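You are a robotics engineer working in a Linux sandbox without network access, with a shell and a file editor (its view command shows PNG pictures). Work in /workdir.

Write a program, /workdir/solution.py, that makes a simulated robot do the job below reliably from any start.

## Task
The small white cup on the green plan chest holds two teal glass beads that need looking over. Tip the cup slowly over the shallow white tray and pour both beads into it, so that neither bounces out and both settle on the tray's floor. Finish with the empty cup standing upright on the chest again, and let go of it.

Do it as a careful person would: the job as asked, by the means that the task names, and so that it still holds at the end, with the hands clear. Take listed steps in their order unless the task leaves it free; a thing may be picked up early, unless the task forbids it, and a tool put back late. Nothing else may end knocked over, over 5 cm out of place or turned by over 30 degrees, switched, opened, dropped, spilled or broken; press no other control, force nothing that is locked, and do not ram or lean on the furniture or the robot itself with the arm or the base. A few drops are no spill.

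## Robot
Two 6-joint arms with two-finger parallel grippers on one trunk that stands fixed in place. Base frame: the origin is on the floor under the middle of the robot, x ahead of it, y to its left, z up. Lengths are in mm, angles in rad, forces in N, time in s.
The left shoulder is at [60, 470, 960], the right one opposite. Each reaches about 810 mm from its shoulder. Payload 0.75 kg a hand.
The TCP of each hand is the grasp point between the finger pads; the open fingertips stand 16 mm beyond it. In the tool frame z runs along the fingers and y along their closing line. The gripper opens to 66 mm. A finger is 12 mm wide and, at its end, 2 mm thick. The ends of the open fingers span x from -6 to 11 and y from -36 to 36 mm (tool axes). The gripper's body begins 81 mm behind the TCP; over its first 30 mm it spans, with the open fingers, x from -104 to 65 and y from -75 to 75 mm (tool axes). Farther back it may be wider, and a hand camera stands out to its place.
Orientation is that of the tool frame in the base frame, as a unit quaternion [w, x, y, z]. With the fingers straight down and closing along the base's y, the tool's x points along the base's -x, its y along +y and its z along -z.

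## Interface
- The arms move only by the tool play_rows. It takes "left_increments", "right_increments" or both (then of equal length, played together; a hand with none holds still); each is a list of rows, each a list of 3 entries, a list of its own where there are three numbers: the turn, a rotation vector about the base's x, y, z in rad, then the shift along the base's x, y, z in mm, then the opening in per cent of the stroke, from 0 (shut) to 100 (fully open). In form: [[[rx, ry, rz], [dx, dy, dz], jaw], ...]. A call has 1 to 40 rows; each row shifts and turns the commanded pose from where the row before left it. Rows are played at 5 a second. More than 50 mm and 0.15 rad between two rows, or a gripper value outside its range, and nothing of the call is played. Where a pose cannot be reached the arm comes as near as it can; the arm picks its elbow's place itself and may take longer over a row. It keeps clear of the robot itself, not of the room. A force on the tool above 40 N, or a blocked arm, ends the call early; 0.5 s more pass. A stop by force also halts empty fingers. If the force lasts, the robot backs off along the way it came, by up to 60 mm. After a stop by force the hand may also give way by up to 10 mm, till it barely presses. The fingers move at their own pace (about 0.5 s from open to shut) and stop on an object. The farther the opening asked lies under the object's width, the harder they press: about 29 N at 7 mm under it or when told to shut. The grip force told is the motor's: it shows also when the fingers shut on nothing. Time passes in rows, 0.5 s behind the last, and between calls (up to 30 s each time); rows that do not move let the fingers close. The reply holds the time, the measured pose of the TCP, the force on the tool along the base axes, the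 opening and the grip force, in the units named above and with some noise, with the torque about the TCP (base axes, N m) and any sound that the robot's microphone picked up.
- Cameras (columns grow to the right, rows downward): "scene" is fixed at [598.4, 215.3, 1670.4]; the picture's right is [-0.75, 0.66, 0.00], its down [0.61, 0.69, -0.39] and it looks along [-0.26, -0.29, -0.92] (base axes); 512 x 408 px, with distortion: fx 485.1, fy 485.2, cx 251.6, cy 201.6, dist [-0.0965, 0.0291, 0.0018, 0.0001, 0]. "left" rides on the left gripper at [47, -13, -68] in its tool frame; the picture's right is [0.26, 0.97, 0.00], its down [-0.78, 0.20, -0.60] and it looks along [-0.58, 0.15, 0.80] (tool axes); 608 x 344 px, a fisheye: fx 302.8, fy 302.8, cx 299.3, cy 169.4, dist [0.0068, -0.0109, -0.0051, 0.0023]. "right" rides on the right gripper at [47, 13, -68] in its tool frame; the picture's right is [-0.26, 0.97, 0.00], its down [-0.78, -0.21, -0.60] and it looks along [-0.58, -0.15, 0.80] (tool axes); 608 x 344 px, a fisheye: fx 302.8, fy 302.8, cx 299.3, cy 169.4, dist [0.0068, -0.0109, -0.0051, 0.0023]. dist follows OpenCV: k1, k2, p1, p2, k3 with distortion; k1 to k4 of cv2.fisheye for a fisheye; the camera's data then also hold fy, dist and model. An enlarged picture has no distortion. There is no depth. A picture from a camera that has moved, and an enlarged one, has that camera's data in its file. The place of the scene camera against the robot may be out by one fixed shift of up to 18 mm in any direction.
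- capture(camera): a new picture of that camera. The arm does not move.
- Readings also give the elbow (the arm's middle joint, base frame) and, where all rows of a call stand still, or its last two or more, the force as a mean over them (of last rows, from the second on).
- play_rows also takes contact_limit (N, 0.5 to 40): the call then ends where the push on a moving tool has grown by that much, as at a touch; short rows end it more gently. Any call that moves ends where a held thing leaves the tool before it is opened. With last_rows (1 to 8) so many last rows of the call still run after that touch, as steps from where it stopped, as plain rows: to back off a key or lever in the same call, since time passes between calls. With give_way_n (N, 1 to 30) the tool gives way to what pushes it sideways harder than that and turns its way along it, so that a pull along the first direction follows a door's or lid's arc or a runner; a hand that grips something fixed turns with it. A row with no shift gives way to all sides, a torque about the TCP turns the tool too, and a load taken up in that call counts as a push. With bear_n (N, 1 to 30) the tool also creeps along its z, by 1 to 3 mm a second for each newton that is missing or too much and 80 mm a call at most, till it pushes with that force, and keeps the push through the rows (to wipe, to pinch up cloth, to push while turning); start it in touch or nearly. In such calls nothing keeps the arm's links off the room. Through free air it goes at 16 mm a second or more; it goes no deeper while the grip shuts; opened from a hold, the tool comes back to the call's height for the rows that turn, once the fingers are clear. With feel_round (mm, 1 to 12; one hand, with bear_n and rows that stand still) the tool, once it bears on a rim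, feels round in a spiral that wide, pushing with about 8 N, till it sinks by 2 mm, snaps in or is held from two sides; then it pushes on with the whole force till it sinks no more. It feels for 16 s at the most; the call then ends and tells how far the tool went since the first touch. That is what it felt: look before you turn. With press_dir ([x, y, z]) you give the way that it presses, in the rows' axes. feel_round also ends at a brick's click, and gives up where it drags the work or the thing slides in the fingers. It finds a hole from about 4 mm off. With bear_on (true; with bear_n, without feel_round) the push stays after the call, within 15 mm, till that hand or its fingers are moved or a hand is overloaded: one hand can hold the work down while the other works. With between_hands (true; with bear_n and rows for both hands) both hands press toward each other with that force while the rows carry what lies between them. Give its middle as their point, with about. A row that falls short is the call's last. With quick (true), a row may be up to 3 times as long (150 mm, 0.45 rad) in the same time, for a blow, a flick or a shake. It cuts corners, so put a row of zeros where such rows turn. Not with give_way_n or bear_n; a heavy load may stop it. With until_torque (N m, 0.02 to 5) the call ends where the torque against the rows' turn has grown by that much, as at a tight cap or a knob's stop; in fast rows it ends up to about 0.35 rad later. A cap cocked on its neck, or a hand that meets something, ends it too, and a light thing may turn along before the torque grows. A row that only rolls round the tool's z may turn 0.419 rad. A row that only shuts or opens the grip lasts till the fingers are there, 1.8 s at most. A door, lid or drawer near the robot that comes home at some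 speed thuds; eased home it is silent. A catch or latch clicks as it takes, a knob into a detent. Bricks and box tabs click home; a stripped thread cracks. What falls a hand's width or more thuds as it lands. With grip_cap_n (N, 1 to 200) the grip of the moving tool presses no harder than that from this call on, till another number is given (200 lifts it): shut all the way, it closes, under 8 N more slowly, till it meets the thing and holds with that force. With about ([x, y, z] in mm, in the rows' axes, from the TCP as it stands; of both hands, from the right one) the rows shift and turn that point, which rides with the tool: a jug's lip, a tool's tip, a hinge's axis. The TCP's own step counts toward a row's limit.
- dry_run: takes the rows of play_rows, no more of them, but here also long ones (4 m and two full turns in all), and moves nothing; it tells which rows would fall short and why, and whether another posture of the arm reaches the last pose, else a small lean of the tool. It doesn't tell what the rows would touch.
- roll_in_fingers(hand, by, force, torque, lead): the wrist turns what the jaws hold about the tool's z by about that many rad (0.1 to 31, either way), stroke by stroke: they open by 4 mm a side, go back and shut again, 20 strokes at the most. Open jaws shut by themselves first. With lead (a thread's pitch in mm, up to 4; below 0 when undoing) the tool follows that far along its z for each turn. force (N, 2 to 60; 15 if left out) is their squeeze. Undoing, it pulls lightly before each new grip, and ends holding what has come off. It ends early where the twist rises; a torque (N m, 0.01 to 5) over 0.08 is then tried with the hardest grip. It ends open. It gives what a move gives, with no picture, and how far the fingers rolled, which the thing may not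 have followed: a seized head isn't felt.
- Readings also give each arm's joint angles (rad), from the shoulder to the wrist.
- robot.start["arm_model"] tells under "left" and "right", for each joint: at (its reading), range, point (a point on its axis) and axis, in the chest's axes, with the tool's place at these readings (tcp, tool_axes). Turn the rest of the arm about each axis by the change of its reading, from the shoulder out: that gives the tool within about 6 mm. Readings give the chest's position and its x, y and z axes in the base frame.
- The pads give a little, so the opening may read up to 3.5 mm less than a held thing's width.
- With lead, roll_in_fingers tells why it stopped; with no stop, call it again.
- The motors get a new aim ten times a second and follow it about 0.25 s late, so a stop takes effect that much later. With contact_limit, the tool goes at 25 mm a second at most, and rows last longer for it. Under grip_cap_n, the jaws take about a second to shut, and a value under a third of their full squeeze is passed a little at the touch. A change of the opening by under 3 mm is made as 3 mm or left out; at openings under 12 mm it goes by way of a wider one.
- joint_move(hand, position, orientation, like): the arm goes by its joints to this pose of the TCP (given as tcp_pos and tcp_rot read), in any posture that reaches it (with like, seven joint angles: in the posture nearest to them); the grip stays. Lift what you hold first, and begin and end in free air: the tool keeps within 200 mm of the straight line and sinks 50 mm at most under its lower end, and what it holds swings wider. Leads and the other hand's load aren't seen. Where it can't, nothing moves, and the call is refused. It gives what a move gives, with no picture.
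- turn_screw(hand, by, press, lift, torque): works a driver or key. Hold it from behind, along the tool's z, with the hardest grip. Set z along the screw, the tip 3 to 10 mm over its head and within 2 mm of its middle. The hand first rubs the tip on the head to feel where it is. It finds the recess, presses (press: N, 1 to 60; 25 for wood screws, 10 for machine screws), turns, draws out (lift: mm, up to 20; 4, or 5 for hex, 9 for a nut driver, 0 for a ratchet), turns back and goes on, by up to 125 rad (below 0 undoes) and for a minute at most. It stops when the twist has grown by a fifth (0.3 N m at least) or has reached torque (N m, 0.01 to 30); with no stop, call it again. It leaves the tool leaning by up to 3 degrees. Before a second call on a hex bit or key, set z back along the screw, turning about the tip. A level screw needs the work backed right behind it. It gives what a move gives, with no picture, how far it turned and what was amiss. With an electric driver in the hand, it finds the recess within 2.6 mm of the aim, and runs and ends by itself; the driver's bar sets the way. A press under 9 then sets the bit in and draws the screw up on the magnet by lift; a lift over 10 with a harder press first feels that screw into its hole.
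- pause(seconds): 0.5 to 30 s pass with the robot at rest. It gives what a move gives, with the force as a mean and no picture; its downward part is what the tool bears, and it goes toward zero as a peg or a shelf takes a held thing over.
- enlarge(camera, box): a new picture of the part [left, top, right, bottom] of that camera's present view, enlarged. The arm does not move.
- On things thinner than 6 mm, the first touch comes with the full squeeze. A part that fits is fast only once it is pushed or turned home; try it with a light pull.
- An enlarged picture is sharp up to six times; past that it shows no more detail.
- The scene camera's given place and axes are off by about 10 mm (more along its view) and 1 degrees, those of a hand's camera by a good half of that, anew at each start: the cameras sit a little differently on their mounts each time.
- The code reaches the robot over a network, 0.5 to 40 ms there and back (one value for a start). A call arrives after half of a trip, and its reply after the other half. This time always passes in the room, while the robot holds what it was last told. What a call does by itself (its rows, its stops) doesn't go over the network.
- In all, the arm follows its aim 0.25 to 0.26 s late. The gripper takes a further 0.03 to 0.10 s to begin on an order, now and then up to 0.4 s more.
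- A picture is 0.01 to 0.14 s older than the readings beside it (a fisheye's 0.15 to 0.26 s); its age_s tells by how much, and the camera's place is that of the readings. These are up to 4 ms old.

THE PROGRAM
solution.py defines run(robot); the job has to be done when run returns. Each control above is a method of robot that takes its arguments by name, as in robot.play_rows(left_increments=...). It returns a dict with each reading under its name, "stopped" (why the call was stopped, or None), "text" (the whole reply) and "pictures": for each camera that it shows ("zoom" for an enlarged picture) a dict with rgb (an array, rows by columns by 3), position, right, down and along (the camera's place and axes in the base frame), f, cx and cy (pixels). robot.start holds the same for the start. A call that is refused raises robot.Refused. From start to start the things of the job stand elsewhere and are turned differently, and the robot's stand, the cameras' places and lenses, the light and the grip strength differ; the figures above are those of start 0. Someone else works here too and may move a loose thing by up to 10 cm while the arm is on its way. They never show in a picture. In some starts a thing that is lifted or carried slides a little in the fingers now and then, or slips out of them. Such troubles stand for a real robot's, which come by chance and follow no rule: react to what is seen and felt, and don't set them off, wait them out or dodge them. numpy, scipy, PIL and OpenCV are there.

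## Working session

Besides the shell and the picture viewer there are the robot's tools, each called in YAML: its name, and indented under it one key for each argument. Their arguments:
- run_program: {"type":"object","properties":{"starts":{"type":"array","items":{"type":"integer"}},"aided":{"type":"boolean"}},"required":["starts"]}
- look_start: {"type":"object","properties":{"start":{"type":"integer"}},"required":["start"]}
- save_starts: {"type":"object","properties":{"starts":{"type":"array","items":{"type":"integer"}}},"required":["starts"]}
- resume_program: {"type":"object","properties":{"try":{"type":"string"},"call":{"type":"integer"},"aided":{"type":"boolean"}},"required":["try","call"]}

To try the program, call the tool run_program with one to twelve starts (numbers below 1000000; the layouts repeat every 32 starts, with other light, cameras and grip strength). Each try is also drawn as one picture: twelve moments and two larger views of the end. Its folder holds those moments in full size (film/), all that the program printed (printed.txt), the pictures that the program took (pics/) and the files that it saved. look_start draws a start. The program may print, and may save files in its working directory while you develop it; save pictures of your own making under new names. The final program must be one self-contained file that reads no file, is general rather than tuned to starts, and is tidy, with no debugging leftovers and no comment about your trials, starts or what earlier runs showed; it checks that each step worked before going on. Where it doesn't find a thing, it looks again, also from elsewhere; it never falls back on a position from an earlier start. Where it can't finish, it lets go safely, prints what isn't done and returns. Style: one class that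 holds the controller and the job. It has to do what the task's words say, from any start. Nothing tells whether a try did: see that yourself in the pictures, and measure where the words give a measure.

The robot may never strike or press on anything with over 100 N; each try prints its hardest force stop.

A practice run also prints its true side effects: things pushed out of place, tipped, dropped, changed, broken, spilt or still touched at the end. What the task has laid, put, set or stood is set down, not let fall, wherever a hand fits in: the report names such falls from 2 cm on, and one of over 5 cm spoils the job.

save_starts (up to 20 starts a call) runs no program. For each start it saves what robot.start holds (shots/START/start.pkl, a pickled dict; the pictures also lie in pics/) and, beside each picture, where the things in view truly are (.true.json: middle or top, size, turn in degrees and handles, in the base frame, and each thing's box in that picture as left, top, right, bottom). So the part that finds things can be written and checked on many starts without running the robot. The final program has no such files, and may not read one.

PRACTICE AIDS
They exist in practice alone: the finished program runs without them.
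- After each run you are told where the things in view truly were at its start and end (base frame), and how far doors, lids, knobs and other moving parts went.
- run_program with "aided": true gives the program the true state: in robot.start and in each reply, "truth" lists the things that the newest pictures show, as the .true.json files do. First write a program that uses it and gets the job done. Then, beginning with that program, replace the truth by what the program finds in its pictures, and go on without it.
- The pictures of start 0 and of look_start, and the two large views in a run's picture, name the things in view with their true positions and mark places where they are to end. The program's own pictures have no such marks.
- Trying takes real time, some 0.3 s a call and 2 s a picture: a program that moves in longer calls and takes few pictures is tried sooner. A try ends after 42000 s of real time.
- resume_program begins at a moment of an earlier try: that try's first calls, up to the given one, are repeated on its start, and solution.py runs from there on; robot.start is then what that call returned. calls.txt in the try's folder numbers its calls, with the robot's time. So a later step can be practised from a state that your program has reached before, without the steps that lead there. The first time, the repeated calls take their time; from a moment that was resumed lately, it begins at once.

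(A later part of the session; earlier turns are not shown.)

```bash
cd /workdir && sed -n 314,630p solution.py
```

```text
    found = []
    for farther in np.linspace(-depth, depth, 15):
        moved = place + farther * unit(ray)
        _, uv, normals, polarity = drawn(cam, bodies, (moved, turn))
        keep = slice(None, None, max(1, len(uv) // 70))
        strength = edge_strength(cam, uv[keep] + (shifts @ to_pixels)[:, None], normals[keep], polarity[keep])
        scores = np.nan_to_num(strength, nan=0.15).mean(axis=1)
        found.append((scores.max(), moved + shifts[scores.argmax()] @ basis * (1 + farther / np.linalg.norm(ray))))
    best = []
    for _, place in sorted(found, key=lambda item: -item[0]):
        if all(np.linalg.norm(place - other) > depth / 4 for other, _ in best):
            best.append((place, turn))
    return best[:4]


def fit(cam, bodies, pose, reach, wobble):
    """Pull bodies onto the picture's edges, from up to `reach` mm and about `wobble` rad off.

    Returns the share of the visible contour that lies on edges, and the pose.
    """
    scale = pixels_per_mm(cam, pose[0])
    slack, moved = np.r_[np.full(3, 30.0), wobble * np.ones(3)], np.zeros(6)
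    for span in np.geomspace(max(reach * scale, 2.5), max(0.6 * scale, 2.0), 7):
        points, uv, normals, polarity = drawn(cam, bodies, pose)
        offsets = np.linspace(-span, span, 2 * int(2 * span) + 1)
        strength = edge_strength(cam, uv + offsets[:, None, None] * normals, normals, polarity)
        visible = ~np.isnan(strength[len(offsets) // 2])
        strength = np.nan_to_num(strength)
        peak = (strength > np.roll(strength, 1, axis=0)) & (strength >= np.roll(strength, -1, axis=0))
        peak[[0, -1]] = False
        rated = peak * strength * np.exp(-0.5 * (offsets[:, None] / span) ** 2)
        k, i = rated.argmax(axis=0), np.arange(len(uv))
        found = visible & (rated[k, i] > 0.12)
        if found.sum() < 8:
            return 0.0, pose
        before, top, after = (strength[(k + d) % len(offsets), i] for d in (-1, 0, 1))
        miss = offsets[k] + (offsets[1] - offsets[0]) * 0.5 * (after - before) / np.maximum(2 * top - before - after, 1e-6)
        arms = pose[1].apply(points)
        motions = list(np.eye(3)) + [np.cross(axis, arms) for axis in np.eye(3)]
        jacobian = 1e3 * np.column_stack([((project(cam, pose[0] + arms + 1e-3 * m) - uv) * normals).sum(-1) for m in motions])
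        change = np.zeros(6)
        for _ in range(6):
            weighted = jacobian.T * found * top / ((0.3 * span) ** 2 + (miss - jacobian @ change) ** 2)
            change = np.linalg.solve(weighted @ jacobian + np.diag(slack ** -2.0), weighted @ miss - moved / slack ** 2)
        moved += change
        pose = pose[0] + change[:3], Rot.from_rotvec(change[3:]) * pose[1]
    on_edge = found & (top > 0.2) & (np.abs(miss - jacobian @ change) < 0.5 * span)
    return on_edge.sum() / max(visible.sum(), 0.45 * len(uv)), pose


def support(cam, body, quality, pose):
    """Points of a fitted contour that lie on edges, less half of the visible ones that do not."""
    uv = drawn(cam, [body], pose)[1]
    visible = np.isfinite(sample(cam["tones"], uv)[:, 0]).sum()
    return 1.5 * quality * max(visible, 0.45 * len(uv)) - 0.5 * visible


def best_fit(cam, body, guesses, reach, wobble):
    """The quality and pose of the best fit of a body within `reach` mm of one of the guesses."""
    depth = max(reach, np.linalg.norm(guesses[0][0] - cam["position"]) / 15)
    best = fit(cam, [body], guesses[0], 3, wobble)
    for guess in guesses + [None]:
        for start in scan(cam, [body], guess or best[1], reach, depth) if best[0] < 0.9 else []:
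            if best[0] < 0.9:
                found = fit(cam, [body], start, body["pull"], wobble)
                best = found if found[0] > best[0] + 0.02 else best
    return best


def sightings(cam, body, heights, count=4):
    """The likeliest upright poses of the cup or the tray with its rim at one of these heights, best first."""
    step, oblong = 2.5, body is TRAY
    reach = int(np.linalg.norm(body["mouth"], axis=1).max() / step) + 3
    grid = np.stack(np.meshgrid(np.arange(150, 1000, step), np.arange(-600, 700, step)), axis=-1)
    rim = np.vstack([np.linspace(a, b, int(np.linalg.norm(b - a) / 2) + 1, endpoint=False)
                     for a, b in zip(body["mouth"], np.roll(body["mouth"], -1, axis=0))])
    white, found = np.nanpercentile(cam["tones"][..., 0], 95), []
    for height in heights:
        plan = sample(cam["tones"], project(cam, np.dstack([grid, np.full(grid.shape[:2], height)])))
        gy, gx = np.nan_to_num(np.gradient(plan, axis=(0, 1)))
        strength = (gx * gx + gy * gy).sum(-1) + 0.04 ** 2
        if oblong:    # edges of either contrast round a bright floor
            fields = (gx * gx - gy * gy).sum(-1) / strength, 2 * (gx * gy).sum(-1) / strength
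            weight = cv2.blur(np.exp(np.nan_to_num(plan[..., 0] - white, nan=-0.7)).clip(0, 1), (50, 50))
        else:         # a dark mouth in a bright rim
            fields, weight = (gx[..., 0] / np.sqrt(strength), gy[..., 0] / np.sqrt(strength)), 1.0
        for yaw in np.radians(np.arange(0, 180 if oblong else 1, 5)):
            turn = Rot.from_rotvec(yaw * Z)
            points = turn.apply(rim)
            way = np.gradient(points, axis=0)
            normal = np.arctan2(-way[:, 0], way[:, 1]) * (2 if oblong else 1)
            cells = tuple(np.round(points[:, 1::-1] / step).astype(int).T + reach)
            score = 0
            for field, shares in zip(fields, (np.cos(normal), np.sin(normal))):
                kernel = np.zeros((2 * reach + 1,) * 2, np.float32)
                np.add.at(kernel, cells, shares / len(points))
                score += weight * cv2.filter2D(field.astype(np.float32), -1, cv2.GaussianBlur(kernel, (3, 3), 0))
            for _ in range(count):
                row, column = np.unravel_index(score.argmax(), score.shape)
                found.append((score[row, column], np.r_[grid[row, column], height], turn))
                score[max(row - 12, 0):row + 13, max(column - 12, 0):column + 13] = 0
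    best = []
    for _, place, turn in sorted(found, key=lambda item: -item[0]):
        ray = unit(place - cam["position"])
        if len(best) < count and all(np.linalg.norm(np.cross(ray, other - place)) > 30 for other, _ in best):
            best.append((place, turn))
    return best


def tinted_share(cam, region):
    """How much of the hull of the points `region` differs in hue from the rest; what is nearly black is left out."""
    tones = cam["tones"][(cover(cam, [region]) > 0) & ~np.isnan(cam["tones"][..., 0])]
    if len(tones) == 0:
        return 1.0
    greenness = tones[tones[:, 0] > np.median(tones[:, 0]) - 1.1, 1]
    return (np.abs(greenness - np.median(greenness)) > 0.25).mean()


def teal_spots(cam, region, point):
    """How many bead-sized teal spots lie in the hull of the points `region`, at about the distance of `point`."""
    inside = (cover(cam, [region]) > 0) & ~np.isnan(cam["tones"][..., 1])
    if not inside.any():
        return 0
    greenness = np.nan_to_num(cam["tones"][..., 1])
    teal = (inside & (greenness > np.median(greenness[inside]) + 0.6)).astype(np.float32)
    radius = BEAD_RADIUS * pixels_per_mm(cam, point)
    count = 0
    while True:
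        _, share, _, spot = cv2.minMaxLoc(cv2.GaussianBlur(teal, (0, 0), radius / 2))
        if share < 0.25:
            return count
        cv2.circle(teal, spot, int(1.3 * radius), 0, -1)
        count += 1


# ---------------------------------------------------------------- the job

class Setback(Exception):
    """A step did not work out; the job goes back to a safe state and tries again."""


class PourJob:
    OPEN, ASTRIDE, SHUT = 100.0, 52.0, 0.0

    def __init__(self, robot):
        self.robot = robot
        self.jaw = self.OPEN
        self.eye_error, self.eye_quality = np.zeros(3), 0.0   # the left camera's offset on its mount
        self.cup = self.tray = None                           # poses in terms of the left arm's readings
        self.tray_in = {}                                     # the tray's pose as each camera saw it last
        self.home = None                                      # where the cup stood when first taken
        self.grasp = self.held = None                         # the tool's pose then; the cup's pose in the tool
        self.way_back = []                                    # safe poses from over the cup to over the tray
        self.watched = None                                   # the point that the right camera is aimed at
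        self.tilts = list(np.radians([134, 148]))             # how far each pour that is left tips the cup
        self.poured = self.standing = False                   # no more tipping is needed; the cup is back
        self.beads = 0                                        # beads seen in the tray
        self.read(robot.start)
        self.resync()

    # ---- moving

    def read(self, reply):
        self.poses, self.widths = {}, {}
        for hand in ("left", "right"):
            self.poses[hand] = (np.array(reply[f"{hand}_tcp_pos"], float), Rot.from_quat(np.roll(reply[f"{hand}_tcp_rot"], -1)))
            self.widths[hand] = reply[f"{hand}_gripper_width"]
        self.pose = self.poses["left"]

    def resync(self):
        """Take the command to be the measured pose, as it is at the start and after a stop."""
        self.sag = SAG.copy()
        self.command = pose_at(joints_for(self.pose) + np.clip(0, SAG - PLAY, SAG + PLAY))

    def play(self, rows, hand="left"):
        for first in range(0, len(rows), 40):
            reply = self.robot.play_rows(**{f"{hand}_increments": rows[first:first + 40]})
            self.read(reply)
            if reply["stopped"]:
                if hand == "left":
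                    self.resync()
                raise Setback(reply["stopped"])

    def wait(self, rows, jaw=None):
        self.jaw = self.jaw if jaw is None else jaw
        self.play(rows_through([self.command] * (rows + 1), self.jaw))

    def move(self, *goals, shift=25.0, spin=0.1):
        """Take the left tool through poses, each joint's command leading it by its sag and play."""
        q = joints_for(self.pose)
        lead, commands = joints_for(self.command) - q, [self.command]
        least_bend = min(0.45, q[2] - 0.02)
        for a, b in zip((self.pose,) + goals, goals):
            for pose in between(a, b, shift, spin):
                step = joints_for(pose) - q
                q = q + step
                if q[2] < least_bend or np.abs(step).max() > 1.0:
                    raise Setback("the arm cannot go that way")
                lead = np.clip(lead + 8 * step, self.sag - PLAY, self.sag + PLAY)
                commands += between(commands[-1], pose_at(q + lead), 48, 0.14)
        self.play(rows_through(commands + commands[-1:], self.jaw))
        self.command = commands[-1]
        seen = joints_for(self.command) - joints_for(self.pose)
        driven = np.abs(lead - self.sag) > 0.99 * PLAY
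        self.sag += 0.7 * (seen - np.where(driven, lead, np.clip(seen, self.sag - PLAY, self.sag + PLAY)))

    def look_from(self, point):
        """Hold the left camera over a point and a little short of it."""
        self.jaw, bearing = self.OPEN, azimuth_of(point - SHOULDER)
        short = max(170, np.hypot(*(point - SHOULDER)[:2]) - 535)
        self.move((point - short * heading(bearing - 0.05) + 150 * Z, aim(bearing - 0.15, np.radians(80))), shift=35)

    def watch(self, point):
        """Aim the right camera at a point, between its own fingers and well clear of the left hand."""
        if self.watched is not None and np.linalg.norm(point - self.watched) < 55:
            return
        bearing, elevation = azimuth_of(point - SHOULDER * [1, -1, 1]) - 0.2, np.radians(48)
        ray = np.cos(elevation) * heading(bearing) - np.sin(elevation) * Z
        goal = point + 30 * Z - 310 * ray, aim(bearing + 0.15, elevation + np.radians(27))
        start = self.poses["right"]
        self.play(rows_through([start] + between(start, goal, 30, 0.1) + [goal], self.OPEN), "right")
        self.watched, self.tray_in["right"] = point, None

    # ---- seeing

    def prepare(self, camera, cam):
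        """Tone a picture; in a hand's picture also hide the fingers, and correct the left camera's place."""
        if camera == "scene":
            return toned(cam)
        pose, sure = self.poses[camera], camera == "left" and self.eye_quality > 0
        if sure:
            cam = dict(cam, position=cam["position"] - pose[1].apply(self.eye_error))
        rings = [[placed(pose, finger_ring(side, self.widths[camera], back)) for back in range(0, 72, 6)] for side in (-1, 1)]
        hidden = cover(cam, [np.vstack(pair) for finger in rings for pair in zip(finger, finger[1:])])
        size = 2 * int(cam["f"] / (80 if sure else 25)) + 1
        return toned(cam, cv2.dilate(hidden, np.ones((size, size), np.uint8)))

    def picture(self, camera):
        return self.robot.capture(camera=camera)["pictures"][camera]

    def close_up(self, camera, cam, point, radius):
        """A new picture of what lies within `radius` mm of a point, no finer than edges are sharp."""
        height, width = cam["rgb"].shape[:2]
        half = np.clip(radius * pixels_per_mm(cam, point), 20, height / 2 - 1)
        centre = np.clip(project(cam, point), half, [width - half, height - half])
        box = np.r_[centre - half, centre + half].astype(int).tolist()
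        zoom = self.robot.enlarge(camera=camera, box=box)["pictures"]["zoom"]
        k = min(2.2 / pixels_per_mm(zoom, point), 1.0)
        zoom = dict(zoom, rgb=cv2.resize(zoom["rgb"], None, fx=k, fy=k, interpolation=cv2.INTER_AREA),
                    cx=(zoom["cx"] + 0.5) * k - 0.5, cy=(zoom["cy"] + 0.5) * k - 0.5, f=zoom["f"] * k, fy=zoom["f"] * k)
        return self.prepare(camera, zoom)

    def track(self, camera, cam, body, guesses, reach, wobble):
        """The quality and pose of the best fit of the cup or the tray near one of the guesses."""
        middle = placed(guesses[0], -25 * Z)
        zoom = self.close_up(camera, cam, middle, body["size"] + reach)
        quality, pose = best_fit(zoom, body, guesses, reach, wobble)
        if body is TRAY:    # its inner edge may be white on white; other oblong things are not white all over
            quality = fit(zoom, [TRAY_OUTSIDE], pose, 3, wobble)[0]
            quality -= 2 * tinted_share(zoom, placed(pose, body["rings"].reshape(-1, 3)))
        return quality, pose

    def find(self, camera, body, heights, guess=None, reach=15, enough=0.63):
        """The pose of the standing cup or the tray in a camera's terms: near a guess, else anywhere; or None.

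        A fit that lands right on the guess needs less quality than one in a new place.
        """
        cam, wobble = self.picture(camera), [0.02, 0.02, 0.1] if camera == "scene" else 0.08

        def stands(pose):
            return tilt_of(pose[1]).magnitude() < 0.25 and min(heights) - 25 < pose[0][2] < max(heights) + 25

        if guess is not None:
            quality, pose = self.track(camera, cam, body, [guess], reach, wobble)
            if stands(pose) and quality >= enough - 0.15 * (np.linalg.norm(pose[0] - guess[0]) < 5):
                return pose
        best = enough, None
        for place in sightings(self.prepare(camera, cam), body, heights):
            quality, pose = self.track(camera, cam, body, [place], 30, wobble)
            if stands(pose) and quality >= best[0]:
                best = quality, pose
                if quality > 0.8:
                    break
        return best[1]

    def find_tray(self, camera):
        known = self.tray_in.get(camera)
        tray = self.find(camera, TRAY, self.tray[0][2] + np.arange(-45, 46, 18), known or self.tray, 15 if known else 50)
        if tray is not None:
            self.tray_in[camera] = tray
        return tray

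    def follow_tray(self):
        """Move the tray's pose by as much as the right camera sees it to have moved."""
        before, now = self.tray_in.get("right"), self.find_tray("right")
        if before is not None and now is not None:
            self.tray = self.tray[0] + now[0] - before[0], tilt_of(now[1]).inv() * now[1]

    def calibrate(self):
        """Measure how the left camera sits on its mount, from the open fingertips in its picture."""
        cam, tips = toned(self.picture("left")), fingertips(self.widths["left"])
        starts = [start for depth in (16, 20) for start in scan(cam, tips, self.pose, 20, depth)]
        quality, pose = max((fit(cam, tips, start, 2.5, 0.01) for start in starts), key=lambda found: found[0])
        if quality > self.eye_quality:
            self.eye_quality, self.eye_error = quality, placed(inverse(self.pose), pose[0])

    def look_round(self):
        """Find the cup and the tray roughly: with the scene camera, else with the hands' from several places."""
        self.cup = self.tray = None
        for view in (None, (550, 100), (450, -50), (650, 250)):
            if view is not None:
                self.look_from(np.r_[view, 920.0])
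            for camera in ("scene", "left", "right"):
                if self.cup is None:
                    self.cup = self.find(camera, CUP, range(720, 940, 50), enough=0.85)
                if self.tray is None:
                    heights = range(720, 940, 30) if self.cup is None else self.cup[0][2] + np.array([-35, -14, 7])
```

run_program:
  starts: [288,292,300,309,315,318,321,326,330,335,339,345]

```text
start 288: the program ran to its end; ended at 109 s after 65 calls; force stops 0; side effects: none; picture: runs/028_start288/film.png
truly, at the start (base frame, mm): glazed cup middle [629.0, 35.0, 808.0], turned 45.0 degrees; developing tray middle [503.0, -88.0, 801.0], turned -134.0 degrees; light box power switch middle [439.0, -283.0, 789.0], turned to -0.0 degrees (shut 0.0, open 50.0)
truly, at the end (base frame, mm): glazed cup middle [637.0, 33.0, 808.0], turned 60.0 degrees; developing tray middle [503.0, -88.0, 801.0], turned -134.0 degrees; barrel bead middle [508.0, -123.0, 787.0], turned -14.0 degrees; barrel bead middle [487.0, -24.0, 785.0], turned -77.0 degrees; light box power switch middle [439.0, -283.0, 789.0], turned to -0.0 degrees (shut 0.0, open 50.0); record player speed dial middle [806.0, 64.0, 857.0], turned to 0.0 degrees (shut 0.0, open 60.0); tracing sheet middle [608.0, -297.0, 812.0], turned 45.0 degrees; plan chest prints drawer middle [743.0, -8.0, 702.0], slid to 0.0 (shut 0.0, open 403.0); light box middle [608.0, -297.0, 793.0], turned -135.0 degrees
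truly, parts that move: light box power switch turns from 0 (shut) to 50 (open) degrees: -0 at the start, -0 to -0 on the way, -0 at the end; record player speed dial turns from 0 (shut) to 60 (open) degrees: 0 at the start, 0 to 0 on the way, 0 at the end; plan chest prints drawer slides from 0 (shut) to 403 (open) mm: 0 at the start, 0 to 0 on the way, 0 at the end; plan chest postcards drawer slides from 0 (shut) to 403 (open) mm: 0 at the start, 0 to 0 on the way, 0 at the end; record player cue lever turns from 0 (shut) to 50 (open) degrees: 0 at the start, 0 to 0 on the way, 0 at the end; record player tone arm turns from 0 (shut) to 32 (open) degrees: 0 at the start, 0 to 0 on the way, 0 at the end; record player platter turns from 0 (shut) to 360 (open) degrees: 0 at the start, 0 to 0 on the way, 0 at the end; plan chest paintings drawer slides from 0 (shut) to 403 (open) mm: 0 at the start, 0 to 0 on the way, 0 at the end
Done: both beads lie in the tray and the cup stands on the chest.

start 292: the program ran to its end; ended at 103 s after 62 calls; force stops 0; side effects: none; picture: runs/028_start292/film.png
truly, at the start (base frame, mm): glazed cup middle [665.0, 141.0, 808.0], turned 45.0 degrees; developing tray middle [499.0, 1.0, 801.0], turned 36.0 degrees; barrel bead middle [671.0, 148.0, 787.0], turned 45.0 degrees; barrel bead middle [658.0, 135.0, 787.0], turned 45.0 degrees; light box power switch middle [474.0, -177.0, 789.0], turned to -0.0 degrees (shut 0.0, open 50.0)
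truly, at the end (base frame, mm): glazed cup middle [684.0, 134.0, 808.0], turned 49.0 degrees; developing tray middle [499.0, 1.0, 801.0], turned 36.0 degrees; barrel bead middle [503.0, 30.0, 785.0], turned -165.0 degrees; barrel bead middle [562.0, 83.0, 787.0], turned 36.0 degrees; record player speed dial middle [841.0, 170.0, 857.0], turned to 0.0 degrees (shut 0.0, open 60.0); light box power switch middle [474.0, -177.0, 789.0], turned to -0.0 degrees (shut 0.0, open 50.0); plan chest prints drawer middle [778.0, 98.0, 702.0], slid to 0.0 (shut 0.0, open 403.0); tracing sheet middle [643.0, -191.0, 812.0], turned 45.0 degrees; light box middle [643.0, -191.0, 793.0], turned -135.0 degrees
truly, parts that move: light box power switch turns from 0 (shut) to 50 (open) degrees: -0 at the start, -0 to -0 on the way, -0 at the end; record player speed dial turns from 0 (shut) to 60 (open) degrees: 0 at the start, 0 to 0 on the way, 0 at the end; plan chest prints drawer slides from 0 (shut) to 403 (open) mm: 0 at the start, 0 to 0 on the way, 0 at the end; plan chest postcards drawer slides from 0 (shut) to 403 (open) mm: 0 at the start, 0 to 0 on the way, 0 at the end; record player cue lever turns from 0 (shut) to 50 (open) degrees: 0 at the start, 0 to 0 on the way, 0 at the end; record player tone arm turns from 0 (shut) to 32 (open) degrees: 0 at the start, 0 to 0 on the way, 0 at the end; plan chest paintings drawer slides from 0 (shut) to 403 (open) mm: 0 at the start, 0 to 0 on the way, 0 at the end; record player platter turns from 0 (shut) to 360 (open) degrees: 0 at the start, 0 to 0 on the way, 0 at the end
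Done: both beads lie in the tray and the cup stands on the chest.

start 300: the program ran to its end; ended at 105 s after 61 calls; force stops 0; side effects: none; picture: runs/028_start300/film.png
truly, at the start (base frame, mm): glazed cup middle [665.0, 141.0, 808.0], turned 45.0 degrees; developing tray middle [482.0, 1.0, 801.0], turned 49.0 degrees; barrel bead middle [658.0, 135.0, 787.0], turned 45.0 degrees; light box power switch middle [474.0, -177.0, 789.0], turned to -0.0 degrees (shut 0.0, open 50.0)
truly, at the end (base frame, mm): glazed cup middle [676.0, 137.0, 808.0], turned 59.0 degrees; developing tray middle [482.0, 1.0, 801.0], turned 49.0 degrees; barrel bead middle [408.0, 3.0, 785.0], turned -116.0 degrees; barrel bead middle [450.0, 61.0, 787.0], turned -120.0 degrees; light box power switch middle [474.0, -177.0, 789.0], turned to -0.0 degrees (shut 0.0, open 50.0); record player speed dial middle [841.0, 170.0, 857.0], turned to 0.0 degrees (shut 0.0, open 60.0); plan chest prints drawer middle [778.0, 98.0, 702.0], slid to 0.0 (shut 0.0, open 403.0); tracing sheet middle [643.0, -191.0, 812.0], turned 45.0 degrees; light box middle [643.0, -191.0, 793.0], turned -135.0 degrees
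truly, parts that move: light box power switch turns from 0 (shut) to 50 (open) degrees: -0 at the start, -0 to -0 on the way, -0 at the end; record player speed dial turns from 0 (shut) to 60 (open) degrees: 0 at the start, 0 to 0 on the way, 0 at the end; plan chest prints drawer slides from 0 (shut) to 403 (open) mm: 0 at the start, 0 to 0 on the way, 0 at the end; plan chest postcards drawer slides from 0 (shut) to 403 (open) mm: 0 at the start, 0 to 0 on the way, 0 at the end; record player cue lever turns from 0 (shut) to 50 (open) degrees: 0 at the start, 0 to 0 on the way, 0 at the end; record player tone arm turns from 0 (shut) to 32 (open) degrees: 0 at the start, 0 to 0 on the way, 0 at the end; record player platter turns from 0 (shut) to 360 (open) degrees: 0 at the start, 0 to 0 on the way, 0 at the end; plan chest paintings drawer slides from 0 (shut) to 403 (open) mm: 0 at the start, 0 to 0 on the way, 0 at the end
Done: both beads lie in the tray and the cup stands on the chest.

start 309: the program ran to its end; ended at 103 s after 62 calls; force stops 0; side effects: none; picture: runs/028_start309/film.png
truly, at the start (base frame, mm): glazed cup middle [629.0, 35.0, 808.0], turned 45.0 degrees; developing tray middle [462.0, -96.0, 801.0], turned 38.0 degrees; barrel bead middle [636.0, 42.0, 787.0], turned 45.0 degrees; barrel bead middle [623.0, 29.0, 787.0], turned 45.0 degrees; light box power switch middle [439.0, -283.0, 789.0], turned to -0.0 degrees (shut 0.0, open 50.0); tracing sheet middle [608.0, -297.0, 812.0], turned 45.0 degrees; light box middle [608.0, -297.0, 793.0], turned -135.0 degrees
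truly, at the end (base frame, mm): glazed cup middle [635.0, 30.0, 808.0], turned 59.0 degrees; developing tray middle [462.0, -96.0, 801.0], turned 38.0 degrees; barrel bead middle [364.0, -101.0, 787.0], turned 118.0 degrees; barrel bead middle [412.0, -98.0, 787.0], turned -141.0 degrees; light box power switch middle [439.0, -283.0, 789.0], turned to -0.0 degrees (shut 0.0, open 50.0); record player speed dial middle [806.0, 64.0, 857.0], turned to 0.0 degrees (shut 0.0, open 60.0); plan chest prints drawer middle [743.0, -8.0, 702.0], slid to 0.0 (shut 0.0, open 403.0); tracing sheet middle [608.0, -297.0, 812.0], turned 45.0 degrees; light box middle [608.0, -297.0, 793.0], turned -135.0 degrees
truly, parts that move: light box power switch turns from 0 (shut) to 50 (open) degrees: -0 at the start, -0 to -0 on the way, -0 at the end; record player speed dial turns from 0 (shut) to 60 (open) degrees: 0 at the start, 0 to 0 on the way, 0 at the end; plan chest prints drawer slides from 0 (shut) to 403 (open) mm: 0 at the start, 0 to 0 on the way, 0 at the end; plan chest postcards drawer slides from 0 (shut) to 403 (open) mm: 0 at the start, 0 to 0 on the way, 0 at the end; record player cue lever turns from 0 (shut) to 50 (open) degrees: 0 at the start, 0 to 0 on the way, 0 at the end; record player tone arm turns from 0 (shut) to 32 (open) degrees: 0 at the start, 0 to 0 on the way, 0 at the end; plan chest paintings drawer slides from 0 (shut) to 403 (open) mm: 0 at the start, 0 to 0 on the way, 0 at the end; record player platter turns from 0 (shut) to 360 (open) degrees: 0 at the start, 0 to 0 on the way, 0 at the end
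Done: both beads lie in the tray and the cup stands on the chest.

start 315: the program ran to its end; ended at 216 s after 135 calls; force stops 0; side effects: none; picture: runs/028_start315/film.png
truly, at the start (base frame, mm): glazed cup middle [629.0, 106.0, 808.0], turned 45.0 degrees; developing tray middle [445.0, -56.0, 801.0], turned -143.0 degrees; barrel bead middle [623.0, 100.0, 787.0], turned 45.0 degrees; light box power switch middle [439.0, -213.0, 789.0], turned to -0.0 degrees (shut 0.0, open 50.0)
truly, at the end (base frame, mm): glazed cup middle [662.0, 88.0, 808.0], turned 74.0 degrees; developing tray middle [445.0, -56.0, 801.0], turned -143.0 degrees; barrel bead middle [494.0, -43.0, 785.0], turned 34.0 degrees; barrel bead middle [355.0, -35.0, 787.0], turned -54.0 degrees; record player speed dial middle [806.0, 134.0, 857.0], turned to 0.0 degrees (shut 0.0, open 60.0); light box power switch middle [439.0, -213.0, 789.0], turned to -0.0 degrees (shut 0.0, open 50.0); plan chest prints drawer middle [743.0, 63.0, 702.0], slid to 0.0 (shut 0.0, open 403.0); tracing sheet middle [608.0, -226.0, 812.0], turned 45.0 degrees
truly, parts that move: light box power switch turns from 0 (shut) to 50 (open) degrees: -0 at the start, -0 to -0 on the way, -0 at the end; record player speed dial turns from 0 (shut) to 60 (open) degrees: 0 at the start, 0 to 0 on the way, 0 at the end; plan chest prints drawer slides from 0 (shut) to 403 (open) mm: 0 at the start, 0 to 0 on the way, 0 at the end; plan chest postcards drawer slides from 0 (shut) to 403 (open) mm: 0 at the start, 0 to 0 on the way, 0 at the end; record player cue lever turns from 0 (shut) to 50 (open) degrees: 0 at the start, 0 to 0 on the way, 0 at the end; record player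 tone arm turns from 0 (shut) to 32 (open) degrees: 0 at the start, 0 to 0 on the way, 0 at the end; plan chest paintings drawer slides from 0 (shut) to 403 (open) mm: 0 at the start, 0 to 0 on the way, 0 at the end; record player platter turns from 0 (shut) to 360 (open) degrees: 0 at the start, 0 to 0 on the way, 0 at the end
Done: both beads lie in the tray and the cup stands on the chest.

start 318: the program ran to its end; ended at 105 s after 62 calls; force stops 0; side effects: none; picture: runs/028_start318/film.png
truly, at the start (base frame, mm): glazed cup middle [629.0, 35.0, 808.0], turned 45.0 degrees; developing tray middle [468.0, -102.0, 801.0], turned -145.0 degrees; light box power switch middle [439.0, -283.0, 789.0], turned to -0.0 degrees (shut 0.0, open 50.0); tracing sheet middle [608.0, -297.0, 812.0], turned 45.0 degrees; light box middle [608.0, -297.0, 793.0], turned -135.0 degrees
truly, at the end (base frame, mm): glazed cup middle [636.0, 29.0, 808.0], turned 60.0 degrees; developing tray middle [468.0, -102.0, 801.0], turned -145.0 degrees; barrel bead middle [407.0, -72.0, 787.0], turned -61.0 degrees; barrel bead middle [530.0, -22.0, 785.0], turned -106.0 degrees; light box power switch middle [439.0, -283.0, 789.0], turned to -0.0 degrees (shut 0.0, open 50.0); record player speed dial middle [806.0, 64.0, 857.0], turned to 0.0 degrees (shut 0.0, open 60.0); tracing sheet middle [608.0, -297.0, 812.0], turned 45.0 degrees; plan chest prints drawer middle [743.0, -8.0, 702.0], slid to 0.0 (shut 0.0, open 403.0); light box middle [608.0, -297.0, 793.0], turned -135.0 degrees
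truly, parts that move: light box power switch turns from 0 (shut) to 50 (open) degrees: -0 at the start, -0 to -0 on the way, -0 at the end; record player speed dial turns from 0 (shut) to 60 (open) degrees: 0 at the start, 0 to 0 on the way, 0 at the end; plan chest prints drawer slides from 0 (shut) to 403 (open) mm: 0 at the start, 0 to 0 on the way, 0 at the end; plan chest postcards drawer slides from 0 (shut) to 403 (open) mm: 0 at the start, 0 to 0 on the way, 0 at the end; record player cue lever turns from 0 (shut) to 50 (open) degrees: 0 at the start, 0 to 0 on the way, 0 at the end; record player tone arm turns from 0 (shut) to 32 (open) degrees: 0 at the start, 0 to 0 on the way, 0 at the end; plan chest paintings drawer slides from 0 (shut) to 403 (open) mm: 0 at the start, 0 to 0 on the way, 0 at the end; record player platter turns from 0 (shut) to 360 (open) degrees: 0 at the start, 0 to 0 on the way, 0 at the end
Done: both beads lie in the tray and the cup stands on the chest.

start 321: the program ran to its end; ended at 124 s after 66 calls; force stops 0; side effects: none; picture: runs/028_start321/film.png
truly, at the start (base frame, mm): glazed cup middle [629.0, 106.0, 808.0], turned 45.0 degrees; developing tray middle [491.0, -5.0, 801.0], turned -127.0 degrees; barrel bead middle [636.0, 112.0, 787.0], turned 45.0 degrees; barrel bead middle [623.0, 100.0, 787.0], turned 45.0 degrees; light box power switch middle [439.0, -213.0, 789.0], turned to -0.0 degrees (shut 0.0, open 50.0)
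truly, at the end (base frame, mm): glazed cup middle [628.0, 104.0, 808.0], turned 46.0 degrees; developing tray middle [491.0, -5.0, 801.0], turned -127.0 degrees; barrel bead middle [465.0, -16.0, 785.0], turned -106.0 degrees; barrel bead middle [487.0, 64.0, 785.0], turned 20.0 degrees; light box power switch middle [439.0, -213.0, 789.0], turned to -0.0 degrees (shut 0.0, open 50.0); record player speed dial middle [806.0, 134.0, 857.0], turned to 0.0 degrees (shut 0.0, open 60.0); tracing sheet middle [608.0, -226.0, 812.0], turned 45.0 degrees; plan chest prints drawer middle [743.0, 63.0, 702.0], slid to 0.0 (shut 0.0, open 403.0); light box middle [608.0, -226.0, 793.0], turned -135.0 degrees
truly, parts that move: light box power switch turns from 0 (shut) to 50 (open) degrees: -0 at the start, -0 to -0 on the way, -0 at the end; record player speed dial turns from 0 (shut) to 60 (open) degrees: 0 at the start, 0 to 0 on the way, 0 at the end; plan chest prints drawer slides from 0 (shut) to 403 (open) mm: 0 at the start, 0 to 0 on the way, 0 at the end; plan chest postcards drawer slides from 0 (shut) to 403 (open) mm: 0 at the start, 0 to 0 on the way, 0 at the end; record player cue lever turns from 0 (shut) to 50 (open) degrees: 0 at the start, 0 to 0 on the way, 0 at the end; record player tone arm turns from 0 (shut) to 32 (open) degrees: 0 at the start, 0 to 0 on the way, 0 at the end; record player platter turns from 0 (shut) to 360 (open) degrees: 0 at the start, 0 to 0 on the way, 0 at the end; plan chest paintings drawer slides from 0 (shut) to 403 (open) mm: 0 at the start, 0 to 0 on the way, 0 at the end
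Done: both beads lie in the tray and the cup stands on the chest.

start 326: the program ran to its end; ended at 112 s after 62 calls; force stops 0; side effects: none; picture: runs/028_start326/film.png
truly, at the start (base frame, mm): glazed cup middle [629.0, 106.0, 808.0], turned 45.0 degrees; developing tray middle [491.0, 3.0, 801.0], turned -134.0 degrees; barrel bead middle [636.0, 112.0, 787.0], turned 45.0 degrees; light box power switch middle [439.0, -213.0, 789.0], turned to -0.0 degrees (shut 0.0, open 50.0); tracing sheet middle [608.0, -226.0, 812.0], turned 45.0 degrees
truly, at the end (base frame, mm): glazed cup middle [636.0, 103.0, 808.0], turned 55.0 degrees; developing tray middle [491.0, 3.0, 801.0], turned -134.0 degrees; barrel bead middle [446.0, -15.0, 787.0], turned -122.0 degrees; barrel bead middle [431.0, -24.0, 787.0], turned 173.0 degrees; light box power switch middle [439.0, -213.0, 789.0], turned to -0.0 degrees (shut 0.0, open 50.0); record player speed dial middle [806.0, 134.0, 857.0], turned to 0.0 degrees (shut 0.0, open 60.0); plan chest prints drawer middle [743.0, 63.0, 702.0], slid to 0.0 (shut 0.0, open 403.0); tracing sheet middle [608.0, -226.0, 812.0], turned 45.0 degrees; light box middle [608.0, -226.0, 793.0], turned -135.0 degrees
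truly, parts that move: light box power switch turns from 0 (shut) to 50 (open) degrees: -0 at the start, -0 to -0 on the way, -0 at the end; record player speed dial turns from 0 (shut) to 60 (open) degrees: 0 at the start, 0 to 0 on the way, 0 at the end; plan chest prints drawer slides from 0 (shut) to 403 (open) mm: 0 at the start, 0 to 0 on the way, 0 at the end; plan chest postcards drawer slides from 0 (shut) to 403 (open) mm: 0 at the start, 0 to 0 on the way, 0 at the end; record player cue lever turns from 0 (shut) to 50 (open) degrees: 0 at the start, 0 to 0 on the way, 0 at the end; record player tone arm turns from 0 (shut) to 32 (open) degrees: 0 at the start, 0 to 0 on the way, 0 at the end; record player platter turns from 0 (shut) to 360 (open) degrees: 0 at the start, 0 to 0 on the way, 0 at the end; plan chest paintings drawer slides from 0 (shut) to 403 (open) mm: 0 at the start, 0 to 0 on the way, 0 at the end
Done: both beads lie in the tray and the cup stands on the chest.

start 330: the program ran to its end; ended at 107 s after 65 calls; force stops 0; side effects: none; picture: runs/028_start330/film.png
truly, at the start (base frame, mm): glazed cup middle [629.0, 106.0, 808.0], turned 45.0 degrees; developing tray middle [478.0, -16.0, 801.0], turned -135.0 degrees; barrel bead middle [636.0, 112.0, 787.0], turned 45.0 degrees; barrel bead middle [623.0, 100.0, 787.0], turned 45.0 degrees; light box power switch middle [439.0, -213.0, 789.0], turned to -0.0 degrees (shut 0.0, open 50.0); tracing sheet middle [608.0, -226.0, 812.0], turned 45.0 degrees
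truly, at the end (base frame, mm): glazed cup middle [638.0, 103.0, 808.0], turned 57.0 degrees; developing tray middle [478.0, -16.0, 801.0], turned -135.0 degrees; barrel bead middle [399.0, -11.0, 787.0], turned 140.0 degrees; barrel bead middle [387.0, -59.0, 787.0], turned -132.0 degrees; light box power switch middle [439.0, -213.0, 789.0], turned to -0.0 degrees (shut 0.0, open 50.0); record player speed dial middle [806.0, 134.0, 857.0], turned to 0.0 degrees (shut 0.0, open 60.0); plan chest prints drawer middle [743.0, 63.0, 702.0], slid to 0.0 (shut 0.0, open 403.0); tracing sheet middle [608.0, -226.0, 812.0], turned 45.0 degrees; light box middle [608.0, -226.0, 793.0], turned -135.0 degrees
truly, parts that move: light box power switch turns from 0 (shut) to 50 (open) degrees: -0 at the start, -0 to -0 on the way, -0 at the end; record player speed dial turns from 0 (shut) to 60 (open) degrees: 0 at the start, 0 to 0 on the way, 0 at the end; plan chest prints drawer slides from 0 (shut) to 403 (open) mm: 0 at the start, 0 to 0 on the way, 0 at the end; plan chest postcards drawer slides from 0 (shut) to 403 (open) mm: 0 at the start, 0 to 0 on the way, 0 at the end; record player cue lever turns from 0 (shut) to 50 (open) degrees: 0 at the start, 0 to 0 on the way, 0 at the end; record player tone arm turns from 0 (shut) to 32 (open) degrees: 0 at the start, 0 to 0 on the way, 0 at the end; record player platter turns from 0 (shut) to 360 (open) degrees: 0 at the start, 0 to 0 on the way, 0 at the end; plan chest paintings drawer slides from 0 (shut) to 403 (open) mm: 0 at the start, 0 to 0 on the way, 0 at the end
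Done: both beads lie in the tray and the cup stands on the chest.

start 335: the program ran to its end; ended at 106 s after 61 calls; force stops 0; side effects: none; picture: runs/028_start335/film.png
truly, at the start (base frame, mm): glazed cup middle [629.0, 106.0, 808.0], turned 45.0 degrees; developing tray middle [443.0, -55.0, 801.0], turned -127.0 degrees; barrel bead middle [636.0, 112.0, 787.0], turned 45.0 degrees; barrel bead middle [623.0, 100.0, 787.0], turned 45.0 degrees; light box power switch middle [439.0, -213.0, 789.0], turned to -0.0 degrees (shut 0.0, open 50.0)
truly, at the end (base frame, mm): glazed cup middle [642.0, 105.0, 808.0], turned 44.0 degrees; developing tray middle [443.0, -55.0, 801.0], turned -127.0 degrees; barrel bead middle [446.0, 14.0, 785.0], turned 13.0 degrees; barrel bead middle [366.0, -41.0, 785.0], turned -165.0 degrees; record player speed dial middle [806.0, 134.0, 857.0], turned to 0.0 degrees (shut 0.0, open 60.0); light box power switch middle [439.0, -213.0, 789.0], turned to -0.0 degrees (shut 0.0, open 50.0); plan chest prints drawer middle [743.0, 63.0, 702.0], slid to 0.0 (shut 0.0, open 403.0); tracing sheet middle [608.0, -226.0, 812.0], turned 45.0 degrees
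truly, parts that move: light box power switch turns from 0 (shut) to 50 (open) degrees: -0 at the start, -0 to -0 on the way, -0 at the end; record player speed dial turns from 0 (shut) to 60 (open) degrees: 0 at the start, 0 to 0 on the way, 0 at the end; plan chest prints drawer slides from 0 (shut) to 403 (open) mm: 0 at the start, 0 to 0 on the way, 0 at the end; plan chest postcards drawer slides from 0 (shut) to 403 (open) mm: 0 at the start, 0 to 0 on the way, 0 at the end; record player cue lever turns from 0 (shut) to 50 (open) degrees: 0 at the start, 0 to 0 on the way, 0 at the end; record player tone arm turns from 0 (shut) to 32 (open) degrees: 0 at the start, 0 to 0 on the way, 0 at the end; record player platter turns from 0 (shut) to 360 (open) degrees: 0 at the start, 0 to 0 on the way, 0 at the end; plan chest paintings drawer slides from 0 (shut) to 403 (open) mm: 0 at the start, 0 to 0 on the way, 0 at the end
Done: both beads lie in the tray and the cup stands on the chest.

start 339: the program ran to its end; ended at 111 s after 61 calls; force stops 0; side effects: none; picture: runs/028_start339/film.png
truly, at the start (base frame, mm): glazed cup middle [629.0, 106.0, 808.0], turned 45.0 degrees; developing tray middle [467.0, -36.0, 801.0], turned 40.0 degrees; barrel bead middle [636.0, 112.0, 787.0], turned 45.0 degrees; barrel bead middle [623.0, 100.0, 787.0], turned 45.0 degrees; light box power switch middle [439.0, -213.0, 789.0], turned to -0.0 degrees (shut 0.0, open 50.0); tracing sheet middle [608.0, -226.0, 812.0], turned 45.0 degrees
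truly, at the end (base frame, mm): glazed cup middle [632.0, 105.0, 808.0], turned 55.0 degrees; developing tray middle [467.0, -36.0, 801.0], turned 40.0 degrees; barrel bead middle [452.0, -66.0, 787.0], turned 178.0 degrees; barrel bead middle [387.0, -21.0, 785.0], turned 65.0 degrees; light box power switch middle [439.0, -213.0, 789.0], turned to -0.0 degrees (shut 0.0, open 50.0); record player speed dial middle [806.0, 134.0, 857.0], turned to 0.0 degrees (shut 0.0, open 60.0); plan chest prints drawer middle [743.0, 63.0, 702.0], slid to 0.0 (shut 0.0, open 403.0); tracing sheet middle [608.0, -226.0, 812.0], turned 45.0 degrees; light box middle [608.0, -226.0, 793.0], turned -135.0 degrees
truly, parts that move: light box power switch turns from 0 (shut) to 50 (open) degrees: -0 at the start, -0 to -0 on the way, -0 at the end; record player speed dial turns from 0 (shut) to 60 (open) degrees: 0 at the start, 0 to 0 on the way, 0 at the end; plan chest prints drawer slides from 0 (shut) to 403 (open) mm: 0 at the start, 0 to 0 on the way, 0 at the end; plan chest postcards drawer slides from 0 (shut) to 403 (open) mm: 0 at the start, 0 to 0 on the way, 0 at the end; record player cue lever turns from 0 (shut) to 50 (open) degrees: 0 at the start, 0 to 0 on the way, 0 at the end; record player tone arm turns from 0 (shut) to 32 (open) degrees: 0 at the start, 0 to 0 on the way, 0 at the end; record player platter turns from 0 (shut) to 360 (open) degrees: 0 at the start, 0 to 0 on the way, 0 at the end; plan chest paintings drawer slides from 0 (shut) to 403 (open) mm: 0 at the start, 0 to 0 on the way, 0 at the end
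Done: both beads lie in the tray and the cup stands on the chest.

start 345: the program ran to its end; ended at 1376 s after 859 calls; force stops 0; side effects: ware tipped; picture: runs/028_start345/film.png
truly, at the start (base frame, mm): glazed cup middle [629.0, 106.0, 808.0], turned 45.0 degrees; developing tray middle [488.0, 10.0, 801.0], turned -136.0 degrees; barrel bead middle [623.0, 100.0, 787.0], turned 45.0 degrees; light box power switch middle [439.0, -213.0, 789.0], turned to -0.0 degrees (shut 0.0, open 50.0)
truly, at the end (base frame, mm): glazed cup middle [670.0, 253.0, 808.0], turned -108.0 degrees; developing tray middle [487.0, 9.0, 801.0], turned -136.0 degrees; light box power switch middle [439.0, -213.0, 789.0], turned to -0.0 degrees (shut 0.0, open 50.0); tracing sheet middle [608.0, -226.0, 812.0], turned 45.0 degrees; light box middle [608.0, -226.0, 793.0], turned -135.0 degrees; record player speed dial middle [806.0, 134.0, 857.0], turned to 0.0 degrees (shut 0.0, open 60.0)
truly, parts that move: light box power switch turns from 0 (shut) to 50 (open) degrees: -0 at the start, -0 to -0 on the way, -0 at the end; record player speed dial turns from 0 (shut) to 60 (open) degrees: 0 at the start, 0 to 0 on the way, 0 at the end; plan chest prints drawer slides from 0 (shut) to 403 (open) mm: 0 at the start, 0 to 0 on the way, 0 at the end; plan chest postcards drawer slides from 0 (shut) to 403 (open) mm: 0 at the start, 0 to 0 on the way, 0 at the end; record player cue lever turns from 0 (shut) to 50 (open) degrees: 0 at the start, 0 to 0 on the way, 0 at the end; record player tone arm turns from 0 (shut) to 32 (open) degrees: 0 at the start, 0 to 0 on the way, 0 at the end; record player platter turns from 0 (shut)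 to 360 (open) degrees: 0 at the start, 0 to 0 on the way, 0 at the end; plan chest paintings drawer slides from 0 (shut) to 403 (open) mm: 0 at the start, 0 to 0 on the way, 0 at the end
Setback: stopped in row 7 (left hand): the held thing left the tool; the commanded pose is now the measured one
Setback: the cup does not stand in view
Setback: the cup does not stand in view
Setback: the cup does not stand in view
Setback: the cup does not stand in view
Setback: the cup does not stand in view
Setback: the cup does not stand in view
Setback: the cup does not stand in view
Setback: the cup does not stand in view
Setback: the cup does not stand in view
Setback: the cup does not stand in view
Setback: the cup does not stand in view
Not done: 0 of 2 beads are seen in the tray.
Not done: the cup is not seen standing on the chest.
```

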